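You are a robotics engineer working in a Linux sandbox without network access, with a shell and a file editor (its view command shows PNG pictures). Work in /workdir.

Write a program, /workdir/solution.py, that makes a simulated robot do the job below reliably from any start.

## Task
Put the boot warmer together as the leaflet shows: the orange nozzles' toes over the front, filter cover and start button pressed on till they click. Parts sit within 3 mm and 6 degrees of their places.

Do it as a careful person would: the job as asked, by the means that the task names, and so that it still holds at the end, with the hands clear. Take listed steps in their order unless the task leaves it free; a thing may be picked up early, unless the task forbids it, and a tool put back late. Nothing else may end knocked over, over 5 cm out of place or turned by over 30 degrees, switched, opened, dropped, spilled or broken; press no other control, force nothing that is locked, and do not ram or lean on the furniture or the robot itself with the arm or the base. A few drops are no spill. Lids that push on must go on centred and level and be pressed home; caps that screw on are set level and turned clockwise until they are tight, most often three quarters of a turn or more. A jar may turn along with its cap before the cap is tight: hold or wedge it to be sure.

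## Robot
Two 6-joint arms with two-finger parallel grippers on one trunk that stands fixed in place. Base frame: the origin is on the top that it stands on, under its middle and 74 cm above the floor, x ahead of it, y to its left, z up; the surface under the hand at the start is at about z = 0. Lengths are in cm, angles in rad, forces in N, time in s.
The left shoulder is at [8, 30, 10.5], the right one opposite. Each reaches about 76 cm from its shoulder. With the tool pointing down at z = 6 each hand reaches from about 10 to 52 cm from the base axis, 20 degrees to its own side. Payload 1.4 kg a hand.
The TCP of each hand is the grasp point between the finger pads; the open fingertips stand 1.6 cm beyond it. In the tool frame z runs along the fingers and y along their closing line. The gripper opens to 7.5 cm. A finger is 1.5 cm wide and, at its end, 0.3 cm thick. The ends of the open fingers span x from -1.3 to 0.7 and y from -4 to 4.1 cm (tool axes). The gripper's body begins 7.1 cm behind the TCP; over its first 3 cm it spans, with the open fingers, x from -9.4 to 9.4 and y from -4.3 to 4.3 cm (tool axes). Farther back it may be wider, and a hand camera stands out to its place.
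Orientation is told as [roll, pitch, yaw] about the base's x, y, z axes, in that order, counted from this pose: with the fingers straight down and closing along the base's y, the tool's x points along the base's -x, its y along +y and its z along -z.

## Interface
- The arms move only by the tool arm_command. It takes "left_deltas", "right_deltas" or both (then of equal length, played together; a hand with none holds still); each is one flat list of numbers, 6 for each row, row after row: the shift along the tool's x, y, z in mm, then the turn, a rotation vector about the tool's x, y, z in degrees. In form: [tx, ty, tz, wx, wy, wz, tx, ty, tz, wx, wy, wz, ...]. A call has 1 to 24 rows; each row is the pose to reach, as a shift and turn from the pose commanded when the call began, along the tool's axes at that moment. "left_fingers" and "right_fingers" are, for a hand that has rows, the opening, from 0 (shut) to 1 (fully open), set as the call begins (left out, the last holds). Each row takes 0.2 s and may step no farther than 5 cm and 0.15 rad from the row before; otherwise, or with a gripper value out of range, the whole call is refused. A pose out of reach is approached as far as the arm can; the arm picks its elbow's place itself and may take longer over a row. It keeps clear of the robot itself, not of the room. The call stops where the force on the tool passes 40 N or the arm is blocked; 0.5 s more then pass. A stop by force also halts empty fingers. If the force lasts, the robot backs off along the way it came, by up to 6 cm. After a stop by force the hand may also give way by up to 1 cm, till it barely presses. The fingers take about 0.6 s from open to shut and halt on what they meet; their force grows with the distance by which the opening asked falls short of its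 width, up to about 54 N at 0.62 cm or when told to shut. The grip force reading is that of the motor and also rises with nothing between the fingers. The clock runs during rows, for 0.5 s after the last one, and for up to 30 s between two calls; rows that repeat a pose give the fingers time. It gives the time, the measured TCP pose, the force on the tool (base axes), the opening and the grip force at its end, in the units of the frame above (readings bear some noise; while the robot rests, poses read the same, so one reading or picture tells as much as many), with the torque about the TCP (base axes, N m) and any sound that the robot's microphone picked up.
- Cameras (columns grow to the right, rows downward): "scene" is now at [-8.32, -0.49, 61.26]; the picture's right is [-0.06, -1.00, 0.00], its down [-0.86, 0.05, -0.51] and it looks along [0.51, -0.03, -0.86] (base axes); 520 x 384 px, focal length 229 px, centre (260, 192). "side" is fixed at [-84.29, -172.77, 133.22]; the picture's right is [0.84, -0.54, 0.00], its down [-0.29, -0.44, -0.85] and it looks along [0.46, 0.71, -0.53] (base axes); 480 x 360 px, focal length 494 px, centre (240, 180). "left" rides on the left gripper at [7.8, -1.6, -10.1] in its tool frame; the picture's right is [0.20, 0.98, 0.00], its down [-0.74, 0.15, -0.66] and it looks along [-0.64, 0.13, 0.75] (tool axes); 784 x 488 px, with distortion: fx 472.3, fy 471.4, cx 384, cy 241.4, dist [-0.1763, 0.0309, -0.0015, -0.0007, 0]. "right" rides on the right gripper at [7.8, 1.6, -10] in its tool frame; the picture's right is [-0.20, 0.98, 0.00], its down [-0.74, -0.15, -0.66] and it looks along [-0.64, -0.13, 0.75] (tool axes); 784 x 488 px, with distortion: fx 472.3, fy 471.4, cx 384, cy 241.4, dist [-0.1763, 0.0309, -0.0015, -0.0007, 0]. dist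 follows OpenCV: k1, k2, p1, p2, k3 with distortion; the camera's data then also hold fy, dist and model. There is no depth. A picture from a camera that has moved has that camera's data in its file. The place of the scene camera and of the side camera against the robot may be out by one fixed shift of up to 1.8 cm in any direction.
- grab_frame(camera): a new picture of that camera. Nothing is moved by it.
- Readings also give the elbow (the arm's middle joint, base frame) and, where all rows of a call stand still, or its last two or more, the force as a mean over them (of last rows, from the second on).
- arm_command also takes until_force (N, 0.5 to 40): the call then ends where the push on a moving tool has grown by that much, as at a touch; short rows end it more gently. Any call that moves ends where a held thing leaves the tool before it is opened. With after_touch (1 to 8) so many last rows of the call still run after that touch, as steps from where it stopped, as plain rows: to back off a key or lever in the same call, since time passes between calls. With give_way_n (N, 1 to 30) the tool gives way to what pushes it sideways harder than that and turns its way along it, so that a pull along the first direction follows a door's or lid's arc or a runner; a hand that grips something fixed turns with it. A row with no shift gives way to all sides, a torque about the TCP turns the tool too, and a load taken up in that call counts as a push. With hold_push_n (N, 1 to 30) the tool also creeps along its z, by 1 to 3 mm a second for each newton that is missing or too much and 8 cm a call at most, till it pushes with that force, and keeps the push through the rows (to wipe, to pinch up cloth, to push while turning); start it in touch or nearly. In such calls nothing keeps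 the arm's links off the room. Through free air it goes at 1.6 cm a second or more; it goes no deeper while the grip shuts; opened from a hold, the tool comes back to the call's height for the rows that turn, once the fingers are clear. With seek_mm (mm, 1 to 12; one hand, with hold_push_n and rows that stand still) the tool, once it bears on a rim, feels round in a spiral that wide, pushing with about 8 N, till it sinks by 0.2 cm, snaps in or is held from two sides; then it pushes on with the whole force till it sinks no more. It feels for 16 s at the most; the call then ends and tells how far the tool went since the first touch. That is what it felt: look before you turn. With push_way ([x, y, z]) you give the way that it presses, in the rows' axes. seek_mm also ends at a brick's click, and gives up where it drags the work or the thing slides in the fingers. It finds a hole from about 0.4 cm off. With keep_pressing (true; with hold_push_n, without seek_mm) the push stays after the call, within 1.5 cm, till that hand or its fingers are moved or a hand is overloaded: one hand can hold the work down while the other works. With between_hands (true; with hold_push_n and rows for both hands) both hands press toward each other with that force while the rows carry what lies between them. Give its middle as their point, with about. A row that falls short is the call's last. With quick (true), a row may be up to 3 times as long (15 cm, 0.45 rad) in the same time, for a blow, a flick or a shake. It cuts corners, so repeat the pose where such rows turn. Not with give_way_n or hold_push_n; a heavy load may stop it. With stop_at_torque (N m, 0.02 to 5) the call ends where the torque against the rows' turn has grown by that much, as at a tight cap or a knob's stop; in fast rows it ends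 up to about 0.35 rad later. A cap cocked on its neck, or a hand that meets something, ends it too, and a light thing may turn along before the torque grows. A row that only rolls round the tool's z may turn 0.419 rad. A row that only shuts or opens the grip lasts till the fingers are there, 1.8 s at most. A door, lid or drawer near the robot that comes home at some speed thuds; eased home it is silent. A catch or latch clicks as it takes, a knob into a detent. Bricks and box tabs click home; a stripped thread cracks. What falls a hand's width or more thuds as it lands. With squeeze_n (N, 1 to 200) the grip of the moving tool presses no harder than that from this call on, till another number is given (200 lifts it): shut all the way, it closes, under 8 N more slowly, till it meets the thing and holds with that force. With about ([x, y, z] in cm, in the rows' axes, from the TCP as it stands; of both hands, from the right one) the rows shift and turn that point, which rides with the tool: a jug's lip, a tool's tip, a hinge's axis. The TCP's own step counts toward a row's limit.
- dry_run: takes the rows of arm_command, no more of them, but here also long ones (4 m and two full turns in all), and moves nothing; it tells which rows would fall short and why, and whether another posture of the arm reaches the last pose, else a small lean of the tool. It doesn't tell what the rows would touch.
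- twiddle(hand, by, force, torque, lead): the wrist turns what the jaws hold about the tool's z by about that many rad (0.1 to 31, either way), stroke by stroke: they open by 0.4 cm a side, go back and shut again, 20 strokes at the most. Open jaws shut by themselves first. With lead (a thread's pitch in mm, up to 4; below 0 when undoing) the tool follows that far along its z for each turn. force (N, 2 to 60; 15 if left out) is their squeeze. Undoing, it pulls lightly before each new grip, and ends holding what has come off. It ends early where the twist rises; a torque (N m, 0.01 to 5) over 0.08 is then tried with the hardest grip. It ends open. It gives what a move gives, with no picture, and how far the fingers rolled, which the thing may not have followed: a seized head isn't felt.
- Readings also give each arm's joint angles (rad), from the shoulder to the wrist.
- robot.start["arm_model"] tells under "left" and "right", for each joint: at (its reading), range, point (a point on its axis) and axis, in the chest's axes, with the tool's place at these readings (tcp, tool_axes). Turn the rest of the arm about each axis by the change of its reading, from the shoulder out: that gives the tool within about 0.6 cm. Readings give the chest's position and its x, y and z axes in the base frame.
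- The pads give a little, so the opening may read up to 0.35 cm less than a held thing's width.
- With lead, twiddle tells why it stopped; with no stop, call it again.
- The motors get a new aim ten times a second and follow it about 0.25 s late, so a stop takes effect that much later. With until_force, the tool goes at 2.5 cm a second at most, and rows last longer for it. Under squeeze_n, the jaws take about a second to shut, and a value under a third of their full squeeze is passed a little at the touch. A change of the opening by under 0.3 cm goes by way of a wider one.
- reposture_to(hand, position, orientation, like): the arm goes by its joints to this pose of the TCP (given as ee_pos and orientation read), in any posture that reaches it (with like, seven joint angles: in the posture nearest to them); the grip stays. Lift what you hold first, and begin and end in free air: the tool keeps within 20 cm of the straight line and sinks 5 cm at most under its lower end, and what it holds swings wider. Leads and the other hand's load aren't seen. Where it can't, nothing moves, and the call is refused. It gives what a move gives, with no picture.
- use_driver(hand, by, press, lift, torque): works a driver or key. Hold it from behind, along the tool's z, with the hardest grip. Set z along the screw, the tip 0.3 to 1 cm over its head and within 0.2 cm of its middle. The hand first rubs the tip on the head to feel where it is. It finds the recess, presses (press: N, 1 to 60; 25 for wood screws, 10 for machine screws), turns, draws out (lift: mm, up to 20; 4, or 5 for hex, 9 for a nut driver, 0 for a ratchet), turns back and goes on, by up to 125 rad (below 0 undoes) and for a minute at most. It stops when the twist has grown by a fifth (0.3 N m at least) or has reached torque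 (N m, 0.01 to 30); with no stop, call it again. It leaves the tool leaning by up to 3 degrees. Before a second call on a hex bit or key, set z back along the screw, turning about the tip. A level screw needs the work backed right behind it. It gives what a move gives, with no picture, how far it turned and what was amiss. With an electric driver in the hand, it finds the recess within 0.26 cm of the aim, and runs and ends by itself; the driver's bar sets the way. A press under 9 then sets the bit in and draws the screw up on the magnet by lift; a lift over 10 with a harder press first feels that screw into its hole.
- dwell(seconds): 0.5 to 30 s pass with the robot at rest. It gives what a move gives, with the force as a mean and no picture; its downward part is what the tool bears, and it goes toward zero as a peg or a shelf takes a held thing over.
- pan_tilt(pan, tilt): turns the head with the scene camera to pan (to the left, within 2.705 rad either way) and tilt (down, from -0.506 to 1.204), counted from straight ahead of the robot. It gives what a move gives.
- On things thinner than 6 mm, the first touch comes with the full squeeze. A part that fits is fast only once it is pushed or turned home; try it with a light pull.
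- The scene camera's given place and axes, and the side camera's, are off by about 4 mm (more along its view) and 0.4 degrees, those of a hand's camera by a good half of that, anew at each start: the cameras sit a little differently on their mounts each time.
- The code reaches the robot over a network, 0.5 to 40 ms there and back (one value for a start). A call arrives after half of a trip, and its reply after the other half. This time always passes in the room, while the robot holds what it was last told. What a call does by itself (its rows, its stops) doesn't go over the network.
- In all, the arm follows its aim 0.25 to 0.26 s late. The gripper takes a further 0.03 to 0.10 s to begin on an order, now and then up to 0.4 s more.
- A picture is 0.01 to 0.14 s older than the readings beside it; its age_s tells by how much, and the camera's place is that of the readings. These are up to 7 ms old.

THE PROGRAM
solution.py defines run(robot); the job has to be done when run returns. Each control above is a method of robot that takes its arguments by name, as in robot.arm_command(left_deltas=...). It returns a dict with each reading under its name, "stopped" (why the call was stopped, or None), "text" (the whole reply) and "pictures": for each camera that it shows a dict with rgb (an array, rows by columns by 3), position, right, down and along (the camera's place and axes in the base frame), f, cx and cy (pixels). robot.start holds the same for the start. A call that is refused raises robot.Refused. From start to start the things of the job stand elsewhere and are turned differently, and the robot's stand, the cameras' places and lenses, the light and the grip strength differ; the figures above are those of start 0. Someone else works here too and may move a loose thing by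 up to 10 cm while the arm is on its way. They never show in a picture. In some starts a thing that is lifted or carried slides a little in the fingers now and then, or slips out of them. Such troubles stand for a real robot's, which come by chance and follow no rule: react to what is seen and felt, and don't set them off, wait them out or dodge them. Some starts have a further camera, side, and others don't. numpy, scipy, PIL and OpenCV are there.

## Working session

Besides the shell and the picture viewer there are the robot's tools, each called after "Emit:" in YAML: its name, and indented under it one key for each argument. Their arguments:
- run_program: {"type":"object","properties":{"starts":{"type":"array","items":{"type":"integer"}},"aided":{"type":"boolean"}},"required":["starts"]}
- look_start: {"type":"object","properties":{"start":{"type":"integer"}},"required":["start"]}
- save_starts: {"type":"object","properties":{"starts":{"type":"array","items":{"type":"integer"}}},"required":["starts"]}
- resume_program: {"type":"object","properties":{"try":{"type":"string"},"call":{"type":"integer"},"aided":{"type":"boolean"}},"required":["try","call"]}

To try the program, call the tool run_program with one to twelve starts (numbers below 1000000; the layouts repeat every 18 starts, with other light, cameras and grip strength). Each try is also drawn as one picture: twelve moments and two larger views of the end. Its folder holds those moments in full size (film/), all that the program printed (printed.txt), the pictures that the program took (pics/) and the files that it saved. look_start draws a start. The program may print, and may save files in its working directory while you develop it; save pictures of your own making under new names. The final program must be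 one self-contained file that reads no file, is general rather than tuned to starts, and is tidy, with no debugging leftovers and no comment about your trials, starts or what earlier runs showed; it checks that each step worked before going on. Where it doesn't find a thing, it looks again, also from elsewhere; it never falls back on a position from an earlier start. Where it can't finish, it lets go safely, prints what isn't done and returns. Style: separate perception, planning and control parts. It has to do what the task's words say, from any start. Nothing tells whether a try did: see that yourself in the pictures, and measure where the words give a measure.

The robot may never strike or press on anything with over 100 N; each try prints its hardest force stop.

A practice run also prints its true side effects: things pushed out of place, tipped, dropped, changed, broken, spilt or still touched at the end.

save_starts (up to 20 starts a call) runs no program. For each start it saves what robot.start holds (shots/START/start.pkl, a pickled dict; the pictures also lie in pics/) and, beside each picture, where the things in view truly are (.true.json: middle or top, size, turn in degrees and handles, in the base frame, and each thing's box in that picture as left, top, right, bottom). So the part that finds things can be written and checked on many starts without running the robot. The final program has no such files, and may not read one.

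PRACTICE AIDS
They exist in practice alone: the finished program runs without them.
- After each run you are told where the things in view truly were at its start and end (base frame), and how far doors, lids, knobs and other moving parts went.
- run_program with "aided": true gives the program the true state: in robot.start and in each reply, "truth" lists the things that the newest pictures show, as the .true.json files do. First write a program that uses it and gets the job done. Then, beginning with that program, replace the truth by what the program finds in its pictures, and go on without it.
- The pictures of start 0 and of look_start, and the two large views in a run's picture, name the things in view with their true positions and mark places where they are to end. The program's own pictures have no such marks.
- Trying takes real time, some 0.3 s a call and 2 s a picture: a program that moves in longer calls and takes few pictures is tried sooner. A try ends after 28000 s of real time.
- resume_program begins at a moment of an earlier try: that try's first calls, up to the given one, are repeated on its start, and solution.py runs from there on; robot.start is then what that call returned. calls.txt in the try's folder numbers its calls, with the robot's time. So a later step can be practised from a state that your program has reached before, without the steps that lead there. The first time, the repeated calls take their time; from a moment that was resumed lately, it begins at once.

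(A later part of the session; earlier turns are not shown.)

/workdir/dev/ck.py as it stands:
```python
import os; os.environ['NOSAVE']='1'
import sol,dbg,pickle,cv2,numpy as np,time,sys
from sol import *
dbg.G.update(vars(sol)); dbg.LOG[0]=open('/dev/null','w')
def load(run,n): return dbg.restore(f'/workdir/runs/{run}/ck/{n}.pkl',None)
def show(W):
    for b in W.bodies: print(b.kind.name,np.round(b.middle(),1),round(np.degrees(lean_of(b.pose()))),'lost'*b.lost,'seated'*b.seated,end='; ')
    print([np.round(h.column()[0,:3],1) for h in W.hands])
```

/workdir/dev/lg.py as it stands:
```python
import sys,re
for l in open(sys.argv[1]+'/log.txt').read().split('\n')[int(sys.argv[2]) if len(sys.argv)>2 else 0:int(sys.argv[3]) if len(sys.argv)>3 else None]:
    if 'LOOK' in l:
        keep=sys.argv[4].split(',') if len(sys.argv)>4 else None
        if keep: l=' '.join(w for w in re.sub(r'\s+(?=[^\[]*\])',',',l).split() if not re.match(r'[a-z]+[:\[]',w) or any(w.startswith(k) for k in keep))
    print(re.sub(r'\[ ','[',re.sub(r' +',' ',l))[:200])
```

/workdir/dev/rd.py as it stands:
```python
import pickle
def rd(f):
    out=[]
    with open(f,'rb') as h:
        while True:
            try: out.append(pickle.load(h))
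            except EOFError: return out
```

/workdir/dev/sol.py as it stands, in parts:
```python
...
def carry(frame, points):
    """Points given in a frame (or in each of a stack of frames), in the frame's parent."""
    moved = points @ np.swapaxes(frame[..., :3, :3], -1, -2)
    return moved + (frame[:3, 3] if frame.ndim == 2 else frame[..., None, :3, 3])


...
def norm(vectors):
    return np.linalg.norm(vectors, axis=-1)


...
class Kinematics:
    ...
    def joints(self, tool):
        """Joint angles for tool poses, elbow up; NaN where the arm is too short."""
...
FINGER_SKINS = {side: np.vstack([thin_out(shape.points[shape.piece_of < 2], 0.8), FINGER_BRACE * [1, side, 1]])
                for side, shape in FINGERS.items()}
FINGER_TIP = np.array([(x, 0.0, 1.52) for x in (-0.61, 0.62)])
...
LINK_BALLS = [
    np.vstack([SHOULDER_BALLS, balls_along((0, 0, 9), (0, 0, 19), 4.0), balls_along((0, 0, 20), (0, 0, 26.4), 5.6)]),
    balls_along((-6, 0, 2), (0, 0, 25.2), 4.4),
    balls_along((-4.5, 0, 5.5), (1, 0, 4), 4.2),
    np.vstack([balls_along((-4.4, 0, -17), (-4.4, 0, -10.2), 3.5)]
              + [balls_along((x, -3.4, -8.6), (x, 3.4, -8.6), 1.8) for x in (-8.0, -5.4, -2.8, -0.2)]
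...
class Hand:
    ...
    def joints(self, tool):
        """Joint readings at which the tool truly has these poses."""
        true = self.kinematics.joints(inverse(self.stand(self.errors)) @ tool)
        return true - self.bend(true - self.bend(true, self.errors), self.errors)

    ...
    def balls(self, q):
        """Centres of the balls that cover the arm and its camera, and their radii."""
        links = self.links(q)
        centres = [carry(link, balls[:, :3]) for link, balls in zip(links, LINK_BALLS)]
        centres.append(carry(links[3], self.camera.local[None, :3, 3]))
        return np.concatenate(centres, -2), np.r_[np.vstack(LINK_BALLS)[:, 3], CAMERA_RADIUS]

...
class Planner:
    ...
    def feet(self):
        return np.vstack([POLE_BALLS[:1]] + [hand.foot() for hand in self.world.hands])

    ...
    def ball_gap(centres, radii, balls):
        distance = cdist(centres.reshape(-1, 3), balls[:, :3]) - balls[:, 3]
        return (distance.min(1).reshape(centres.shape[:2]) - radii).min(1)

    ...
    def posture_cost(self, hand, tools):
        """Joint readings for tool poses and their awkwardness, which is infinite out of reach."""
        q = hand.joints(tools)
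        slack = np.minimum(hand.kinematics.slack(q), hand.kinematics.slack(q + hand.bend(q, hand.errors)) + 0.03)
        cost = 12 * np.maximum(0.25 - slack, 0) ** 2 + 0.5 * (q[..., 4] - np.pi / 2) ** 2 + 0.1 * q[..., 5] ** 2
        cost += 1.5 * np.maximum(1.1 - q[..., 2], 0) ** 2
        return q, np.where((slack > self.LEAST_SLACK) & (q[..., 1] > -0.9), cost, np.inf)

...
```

```bash
cd /workdir/dev; cat > t_a.py <<'EOF'
from ck import *
from rd import rd
import glob
job=load('016_start124',241); W=job.world; PL=job.planner
for f in sorted(glob.glob('/workdir/runs/01[356]*/moves.pkl')):
    for m in rd(f):
        t=m['r']['text']
        if 'out of reach' in t:
            h=W.hands[m['h']=='right']; i=t.index('out of reach'); q=h.kinematics.joints(m['read']); h.errors[:]=0
            c,r=h.balls(q[None]); upper, fore, wrist = np.cumsum([len(balls) for balls in LINK_BALLS[:3]])
            fingers = np.vstack([np.vstack([skin, FINGER_TIP]) + (0, side * 6.2 / 2, 0) for side, skin in FINGER_SKINS.items()])
            p=carry(m['read'],fingers)
            own=norm(c[0,wrist:,None]-c[0,None,:upper])-r[wrist:,None]-r[:upper]; k=np.unravel_index(own.argmin(),own.shape)
            print(f.split('/')[3],m['call'],np.round(m['read'][:3,3],1),np.round(q,2),'own %.1f'%own.min(),k[0],k[1],'fing %.1f'%(norm(p[:,None]-c[0,:upper])-r[:upper]).min(),'feet %.1f %.1f'%(PL.ball_gap(c[:,wrist:],r[wrist:],PL.feet())[0],PL.ball_gap(p[None],0,PL.feet())[0]),t[i+48:i+160].split('\n')[0] if m['call'] in(241,264) else '')
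EOF
python3 t_a.py
```

```text
013_start100 3 [ 39.8 -29.7  14.4] [ 0.01  0.47  1.17  1.53  1.56 -0.01] own 7.1 33 12 fing 17.9 feet 25.3 29.7 
013_start103 355 [  2.4 -14.3   4.4] [ 1.85 -0.63  2.57  0.88  1.81  0.8 ] own 3.4 32 3 fing 4.5 feet 4.1 1.2 
013_start103 356 [  2.4 -14.3   4.4] [ 1.85 -0.63  2.57  0.88  1.81  0.8 ] own 3.4 32 3 fing 4.5 feet 4.1 1.2 
013_start104 135 [11.5 16.8  4.2] [1.46 0.64 1.31 0.83 1.59 0.03] own 19.4 33 11 fing 28.9 feet 5.7 0.3 
013_start104 136 [11.5 16.8  4.3] [1.46 0.64 1.31 0.83 1.59 0.03] own 19.4 33 11 fing 28.9 feet 5.7 0.3 
013_start104 137 [11.5 16.8  4.3] [1.46 0.64 1.31 0.83 1.59 0.03] own 19.4 33 11 fing 28.9 feet 5.7 0.3 
013_start104 138 [11.5 16.8  4.3] [1.46 0.64 1.31 0.83 1.59 0.03] own 19.4 33 11 fing 28.9 feet 5.7 0.3 
013_start104 144 [ 12.5 -49.2  50.2] [-2.13 -0.25  0.81  1.53  0.22 -0.5 ] own 8.4 33 13 fing 15.2 feet 31.6 41.0 
013_start104 153 [ 12.4 -49.2  50.3] [-2.15 -0.24  0.79  1.55  0.22 -0.51] own 8.3 33 13 fing 15.0 feet 31.6 41.0 
013_start104 154 [ 12.5 -49.1  50.1] [-2.15 -0.27  0.85  1.51  0.2  -0.5 ] own 8.8 33 13 fing 15.3 feet 31.4 40.8 
013_start104 169 [ 12.2 -49.1  50.2] [-2.18 -0.26  0.82  1.54  0.18 -0.53] own 8.4 33 13 fing 15.0 feet 31.4 40.8 
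013_start104 350 [ 20.5 -40.6  29.5] [-0.61 -0.45  1.48  1.53  1.61  0.08] own 5.9 33 11 fing 15.9 feet 21.1 23.8 
013_start104 352 [ 20.5 -40.6  29.8] [-0.61 -0.45  1.47  1.53  1.62  0.1 ] own 6.0 33 11 fing 15.8 feet 21.3 24.0 
013_start104 354 [ 20.2 -40.7  29.8] [-0.62 -0.46  1.48  1.53  1.62  0.1 ] own 6.0 33 11 fing 15.8 feet 21.2 23.9 
013_start104 357 [ 17.3 -42.1  31.5] [-0.72 -0.53  1.46  1.53  1.71  0.19] own 6.6 33 11 fing 15.7 feet 21.4 24.4 
013_start104 358 [ 17.2 -42.   31.4] [-0.73 -0.54  1.46  1.53  1.71  0.19] own 6.6 33 11 fing 15.7 feet 21.3 24.3 
013_start104 361 [ 26.5 -32.8  27.4] [ 0.17 -0.35  1.55  1.53  2.12  0.67] own 10.2 33 11 fing 13.8 feet 20.5 23.5 
013_start104 362 [ 19.8 -39.2  36.4] [ 0.36 -0.67  1.53  1.54  2.66  0.71] own 10.3 33 11 fing 14.6 feet 19.9 28.6 
013_start104 363 [ 19.6 -39.3  36.4] [ 0.35 -0.68  1.54  1.53  2.66  0.69] own 10.2 33 11 fing 14.7 feet 19.9 28.7 
013_start104 364 [ 19.6 -39.3  36.4] [ 0.35 -0.68  1.54  1.53  2.66  0.7 ] own 10.2 33 11 fing 14.6 feet 19.8 28.6 
013_start104 365 [ 19.6 -39.4  36.4] [ 0.35 -0.67  1.53  1.54  2.66  0.71] own 10.2 33 11 fing 14.5 feet 19.8 28.6 
013_start104 368 [ 22.1 -37.   35.1] [ 0.76 -0.72  1.79  1.52  3.01  0.72] own 8.7 33 7 fing 14.0 feet 16.1 26.3 
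013_start104 369 [ 19.6 -39.8  32.7] [ 0.55 -0.81  1.84  1.52  2.91  0.84] own 8.3 33 6 fing 13.3 feet 14.5 24.6 
013_start104 371 [ 19.7 -39.6  32.6] [ 0.57 -0.8   1.85  1.55  2.92  0.87] own 8.1 33 6 fing 13.1 feet 14.3 24.4 
013_start104 373 [ 19.6 -39.6  32.6] [ 0.58 -0.8   1.85  1.57  2.92  0.89] own 8.0 33 6 fing 12.9 feet 14.3 24.4 
013_start104 376 [ 19.7 -39.6  32.7] [ 0.58 -0.8   1.85  1.55  2.93  0.87] own 8.1 33 6 fing 13.0 feet 14.3 24.5 
013_start104 379 [ 19.7 -39.7  32.6] [ 0.58 -0.8   1.85  1.56  2.93  0.89] own 8.0 33 6 fing 12.9 feet 14.3 24.4 
013_start104 383 [ 19.7 -39.8  32.6] [ 0.56 -0.81  1.86  1.52  2.93  0.85] own 8.2 33 6 fing 13.2 feet 14.3 24.4 
013_start104 385 [ 19.6 -39.9  32.6] [ 0.56 -0.81  1.86  1.52  2.93  0.84] own 8.1 33 6 fing 13.2 feet 14.3 24.4 
013_start104 386 [ 19.6 -39.9  32.6] [ 0.56 -0.81  1.86  1.52  2.93  0.84] own 8.2 33 6 fing 13.3 feet 14.3 24.4 
013_start104 387 [ 19.6 -39.9  32.5] [ 0.56 -0.82  1.87  1.51  2.93  0.83] own 8.1 33 6 fing 13.3 feet 14.2 24.3 
013_start104 388 [ 19.5 -39.9  32.3] [ 0.57 -0.8   1.86  1.57  2.94  0.91] own 7.8 33 6 fing 12.8 feet 14.0 24.1 
015_start100 3 [ 39.7 -29.7  14.3] [ 0.01  0.47  1.17  1.53  1.56 -0.01] own 7.2 33 12 fing 17.9 feet 25.3 29.7 
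016_start124 239 [ 13.9 -34.9   8. ] [-0.84 -0.47  2.39  1.32  1.52  0.4 ] own 1.4 33 5 fing 1.4 feet 7.0 1.9 
016_start124 241 [ 13.9 -34.9   7.9] [-0.84 -0.47  2.39  1.31  1.51  0.4 ] own 1.4 33 5 fing 1.3 feet 6.9 1.8 row 1 (row 1: the arm would meet the robot's body; short by 1.0 cm and 0.0 rad)
016_start124 249 [ 13.9 -34.8   7.1] [-0.83 -0.47  2.42  1.28  1.51  0.4 ] own 1.1 33 5 fing 1.3 feet 6.3 1.4 
016_start124 254 [ 14.  -34.8   8.2] [-0.84 -0.47  2.38  1.32  1.51  0.41] own 1.7 33 5 fing 1.4 feet 7.1 2.1 
016_start124 256 [ 14.  -34.8   8.2] [-0.84 -0.47  2.38  1.33  1.51  0.41] own 1.7 33 5 fing 1.4 feet 7.1 2.1 
016_start124 261 [ 13.8 -34.8   7.4] [-0.86 -0.47  2.41  1.3   1.51  0.41] own 1.3 33 5 fing 1.2 feet 6.4 1.5 
016_start124 263 [ 13.8 -34.8   7.4] [-0.86 -0.47  2.41  1.3   1.51  0.41] own 1.3 33 5 fing 1.2 feet 6.4 1.5 
016_start124 269 [ 13.8 -34.8   7.9] [-0.85 -0.48  2.39  1.32  1.51  0.41] own 1.5 33 5 fing 1.2 feet 6.8 1.8 
016_start124 271 [ 13.8 -34.8   7.9] [-0.85 -0.47  2.39  1.32  1.51  0.41] own 1.5 33 5 fing 1.2 feet 6.8 1.8 
016_start124 277 [ 14.  -34.7   7.5] [-0.84 -0.48  2.41  1.3   1.51  0.43] own 1.5 33 5 fing 1.2 feet 6.4 1.7 
016_start124 279 [ 14.  -34.7   7.5] [-0.84 -0.48  2.41  1.3   1.51  0.43] own 1.5 33 5 fing 1.1 feet 6.4 1.7 
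016_start124 285 [ 13.8 -34.9   7.8] [-0.85 -0.47  2.39  1.31  1.52  0.42] own 1.5 33 5 fing 1.2 feet 6.8 1.7 
016_start124 287 [ 13.8 -34.9   7.7] [-0.85 -0.48  2.4   1.31  1.52  0.42] own 1.5 33 5 fing 1.2 feet 6.7 1.7 
016_start124 293 [ 13.9 -34.8   7.6] [-0.85 -0.48  2.41  1.3   1.51  0.42] own 1.4 33 5 fing 1.2 feet 6.5 1.6 
016_start124 295 [ 13.9 -34.8   7.6] [-0.85 -0.48  2.41  1.3   1.51  0.41] own 1.4 33 5 fing 1.1 feet 6.5 1.6 
016_start124 301 [ 13.8 -34.9   7.8] [-0.87 -0.48  2.4   1.31  1.51  0.4 ] own 1.4 33 5 fing 1.2 feet 6.7 1.7 
016_start124 303 [ 13.8 -34.9   7.7] [-0.87 -0.48  2.4   1.31  1.51  0.41] own 1.4 33 5 fing 1.2 feet 6.6 1.6 
016_start128 3 [ 39.5 -29.6  14.5] [0.01 0.46 1.18 1.53 1.57 0.01] own 7.1 33 12 fing 17.8 feet 25.2 29.5 
016_start129 1 [39.5 29.6 14.8] [0.01 0.46 1.18 1.53 1.56 0.01] own 7.0 33 12 fing 17.8 feet 25.1 29.6 
016_start129 3 [ 39.8 -29.7  14.8] [0.01 0.46 1.17 1.53 1.56 0.01] own 7.2 33 12 fing 17.9 feet 25.4 29.9 
016_start130 264 [21.5 19.9  8.3] [ 0.54 -0.52  2.38  0.92  1.51 -0.08] own 0.9 33 0 fing 10.4 feet 4.3 10.6 row 2 (row 2: the arm would meet the robot's body; short by 0.9 cm and 0.017 rad)
```

```bash
cd /workdir; python3 dev/lg.py runs/016_start124 362 372 xx | cut -c1-150; cd dev; cat > t_a.py <<'EOF'
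from ck import *
from rd import rd
import glob
job=load('016_start124',241); W=job.world; PL=job.planner
upper, fore, wrist = np.cumsum([len(balls) for balls in LINK_BALLS[:3]])
for f in sorted(glob.glob('/workdir/runs/01[2356]*/moves.pkl')):
    for m in rd(f):
        t=m['r']['text']
        if 'out of reach' not in t:
            h=W.hands[m['h']=='right']; q=h.kinematics.joints(m['read']); h.errors[:]=0
            c,r=h.balls(q[None])
            fingers = np.vstack([np.vstack([skin, FINGER_TIP]) + (0, side * m['r'][m['h']+'_opening'] / 2, 0) for side, skin in FINGER_SKINS.items()])
            p=carry(m['read'],fingers)
            own=norm(c[0,wrist:,None]-c[0,None,:upper])-r[wrist:,None]-r[:upper]; k=np.unravel_index(own.argmin(),own.shape); fg=(norm(p[:,None]-c[0,:upper])-r[:upper]).min()
            if min(own.min(),fg)<2.0: print(f.split('/')[3],m['call'],np.round(m['read'][:3,3],1),np.round(q,2),'own %.1f'%own.min(),k[0],k[1],'fing %.1f'%fg,'feet %.1f %.1f'%(PL.ball_gap(c[:,wrist:],r[wrist:],PL.feet())[0],PL.ball_gap(p[None],0,PL.feet())[0]))
EOF
python3 t_a.py | awk 'NR%2==1' | head -40
```

```text
TRANSFER grey tube right at [14.4 -33.4 0. ] -> slot [42.5 -12.4 5.4] lean 0 tilt 10 wide 6.2 cost 18.0 real 641s
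#307 626 r n17 [15.16 -34.42 10.77] lag [0.18 -0.09 -0.14] [-0.6 -0.2 0.1] F [-2 0 -2] o6.2 g0 {'fingers': 0.82} 
#308 LOOK 105 right | err
#309 628 r n5 [14.46 -33.64 7.09] lag [-0. -0.02 -0.04] [-0.1 0.3 0.1] F [0 0 1] o6.2 g0 
#310 LOOK 106 right | err
#311 630 r n4 [14.48 -33.25 4.49] lag [0.09 0.06 -0.08] [-0.1 -0.1 -0.2] F [-2 1 -1] o6.2 g0 
#312 631 r n2 [14.41 -33.25 4.43] lag [0.1 0.18 -0.18] [0.2 0.1 -0.2] F [3 0 2] o6.2 g0 
#313 632 r n2 [14.46 -33.36 4.46] lag [0.17 0.19 -0.25] [0.4 0.1 -0.2] F [0 2 0] o6.2 g0 
#314 634 r n3 [14.45 -33.47 4.51] lag [0.15 0.07 -0.2 ] [0.2 -0. -0.1] F [0 1 1] o3.87 g35 {'n': 40, 'fingers': 0.0} 
#315 635 r n4 [14.41 -33.37 7.88] lag [0.11 0.16 -0.34] [0.3 0. -0. ] F [0 1 -1] o3.87 g34 
012_start30 79 [13.8 18.2  5.4] [ 0.99 -0.58  2.5   1.    1.71  0.54] own 1.5 33 0 fing 4.4 feet 4.1 4.6
012_start30 82 [14.7 17.6  3. ] [ 0.94 -0.53  2.58  0.84  1.65  0.35] own -0.4 33 0 fing 6.4 feet 1.4 4.7
013_start101 67 [ 21.4 -26.    5.8] [ 0.3  -0.59  2.5   0.93  1.72  0.44] own 1.0 33 3 fing 6.1 feet 4.2 8.7
013_start101 70 [ 22.4 -26.2   3.4] [ 0.27 -0.53  2.57  0.79  1.72  0.44] own 1.3 33 3 fing 7.3 feet 3.2 9.1
013_start103 46 [14.8 43.4  2.6] [-0.92 -0.1   2.34  0.98  1.64  0.02] own 1.2 33 1 fing 10.6 feet 4.4 4.9
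013_start103 48 [15.1 43.7  2. ] [-0.92 -0.09  2.36  0.93  1.64  0.03] own 1.4 33 0 fing 11.1 feet 4.3 5.4
013_start104 72 [ 13.1 -23.8   3.4] [ 0.39 -0.35  2.53  1.12  1.5   0.43] own 0.5 32 4 fing 1.7 feet 4.4 2.3
013_start104 74 [ 12.9 -23.9   3.3] [ 0.39 -0.35  2.53  1.12  1.49  0.42] own 0.3 32 4 fing 2.1 feet 4.2 2.0
013_start104 150 [11.9 17.9  2.1] [ 1.01 -0.45  2.57  0.92  1.64  0.62] own 2.0 32 0 fing 4.9 feet 2.7 2.2
013_start104 293 [20.5 34.4 12.3] [-0.3  -0.59  2.24  1.19  1.62  0.18] own 1.9 33 2 fing 8.5 feet 7.6 11.1
013_start104 297 [22.2 35.5  6.2] [-0.32 -0.5   2.44  0.91  1.63  0.18] own 0.2 33 0 fing 8.7 feet 3.7 10.0
013_start104 299 [22.  35.4  9.3] [-0.32 -0.51  2.32  1.05  1.63  0.18] own 1.6 33 1 fing 9.3 feet 6.0 11.5
015_start100 218 [ 7.7 48.3  6.9] [-1.42 -0.51  2.43  0.88  1.68  0.18] own 0.8 33 0 fing 9.7 feet 4.2 6.3
015_start100 220 [ 7.5 48.3  6.8] [-1.44 -0.51  2.43  0.87  1.67  0.17] own 0.8 33 0 fing 9.8 feet 4.1 6.3
015_start104 72 [ 13.  -23.9   3.3] [ 0.43 -0.32  2.51  1.12  1.51  0.36] own -0.0 33 4 fing 2.3 feet 4.4 2.1
015_start104 74 [ 13.  -24.    6.5] [ 0.43 -0.37  2.41  1.27  1.5   0.35] own 0.7 33 5 fing 2.3 feet 6.5 2.4
015_start104 126 [11.9 17.9  2.1] [ 1.02 -0.44  2.57  0.9   1.62  0.48] own 0.9 32 0 fing 4.8 feet 2.4 2.8
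015_start104 128 [11.7 18.   2. ] [ 1.03 -0.46  2.58  0.9   1.61  0.47] own 0.6 32 0 fing 4.7 feet 2.2 2.6
015_start104 130 [11.6 18.   5.3] [ 1.03 -0.49  2.47  1.06  1.61  0.47] own 1.7 33 1 fing 4.7 feet 5.2 2.6
015_start104 240 [22.3 35.3  6.2] [-0.31 -0.51  2.44  0.91  1.62  0.18] own 0.2 33 0 fing 8.7 feet 3.6 10.1
015_start104 242 [22.1 35.3  9.3] [-0.32 -0.51  2.32  1.04  1.62  0.18] own 1.6 33 1 fing 9.4 feet 5.9 11.7
015_start116 202 [ 4.7 13.2  9.2] [ 1.72 -0.59  2.37  1.01  1.73  0.32] own 1.7 33 1 fing 8.3 feet 5.4 5.6
015_start116 205 [ 4.9 12.2  6.7] [ 1.69 -0.56  2.46  0.88  1.71  0.29] own 0.9 33 0 fing 8.5 feet 4.2 5.0
016_start124 247 [ 13.9 -34.8   7.1] [-0.83 -0.47  2.42  1.28  1.51  0.4 ] own 1.1 33 5 fing 1.3 feet 6.3 1.4
016_start124 309 [ 14.  -34.6   7.1] [-0.74 -0.44  2.41  1.28  1.53  0.3 ] own 0.0 33 5 fing 1.9 feet 6.4 1.6
016_start124 312 [ 14.  -34.2   4.4] [-0.72 -0.43  2.51  1.16  1.52  0.3 ] own -0.8 33 5 fing 1.8 feet 4.1 0.7
016_start124 314 [ 14.  -34.4   4.5] [-0.73 -0.43  2.51  1.16  1.52  0.29] own -0.8 33 5 fing 2.1 feet 4.1 1.7
016_start126 205 [ 17.5 -39.3   6.8] [-0.66 -0.69  2.5   0.99  1.71  0.49] own 1.0 33 3 fing 4.7 feet 4.4 4.9
016_start129 240 [16.1 26.   8.8] [ 0.31 -0.59  2.37  1.27  1.65  0.5 ] own 1.9 33 2 fing 2.6 feet 7.0 5.0
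016_start129 243 [16.6 26.   6.4] [ 0.3  -0.56  2.45  1.16  1.66  0.47] own 0.9 33 1 fing 3.1 feet 5.1 5.4
016_start130 105 [ 18.9 -26.    3.2] [ 0.26 -0.54  2.57  0.96  1.71  0.67] own 1.9 32 3 fing 3.0 feet 3.5 5.0
016_start130 107 [ 18.7 -26.3   3.3] [ 0.26 -0.55  2.57  0.96  1.71  0.66] own 1.6 32 3 fing 3.3 feet 3.4 5.3
016_start131 124 [ 19.1 -26.6   9.8] [ 0.27 -0.66  2.36  1.17  1.69  0.41] own 1.6 33 4 fing 5.6 feet 6.2 8.4
016_start131 126 [ 19.1 -26.6   9.8] [ 0.29 -0.66  2.36  1.17  1.71  0.42] own 1.6 33 4 fing 5.5 feet 6.1 8.4
016_start131 135 [ 19.3 -26.6  10.1] [ 0.29 -0.66  2.35  1.17  1.71  0.43] own 1.9 33 4 fing 5.8 feet 6.4 8.7
016_start131 137 [ 19.4 -26.6   8.2] [ 0.28 -0.67  2.43  1.09  1.71  0.42] own 0.9 33 4 fing 5.2 feet 4.8 8.1
016_start131 161 [ 21.8 -26.4   9.2] [ 0.21 -0.39  2.25  1.14  1.59  0.1 ] own 2.0 33 5 fing 9.5 feet 7.2 11.6
016_start131 165 [ 21.8 -26.3   7.1] [ 0.21 -0.37  2.33  1.05  1.59  0.11] own 1.2 33 4 fing 9.2 feet 5.6 11.4
```

```bash
cd /workdir; ls; ls dev; wc -l src/*
```

```text
build.py
dev
pics
runs
shots
solution.py
src
start0
truth.py
v
__pycache__
ba0.py
ba1.pkl
ba1.py
ba2.py
ba2_1.0.pkl
ba2_1.6.pkl
ba2_2.2.pkl
cal0.py
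cal1.py
cams0.pkl
cand.pkl
ck.py
col.py
dbg.py
ed.py
ex.py
fba.py
fing.py
fitdim.py
kin.py
leaf.py
lg.py
mont.py
o1.6.txt
o1.txt
o2.2.txt
p0.txt
p1.txt
rd.py
rect.py
scenecams.pkl
sm.py
sol.py
t_a.py
t_b.py
t_btn.py
t_cand.py
t_det.py
t_lag.py
t_p10.py
t_p2.py
t_p3.py
t_p8.py
t_p9.py
t_plan.py
t_rob.py
vis.py
ws.py
   160 src/10_geometry.py
   376 src/20_models.py
   800 src/30_perception.py
   426 src/40_planning.py
   138 src/50_control.py
   383 src/60_job.py
  2283 total
```

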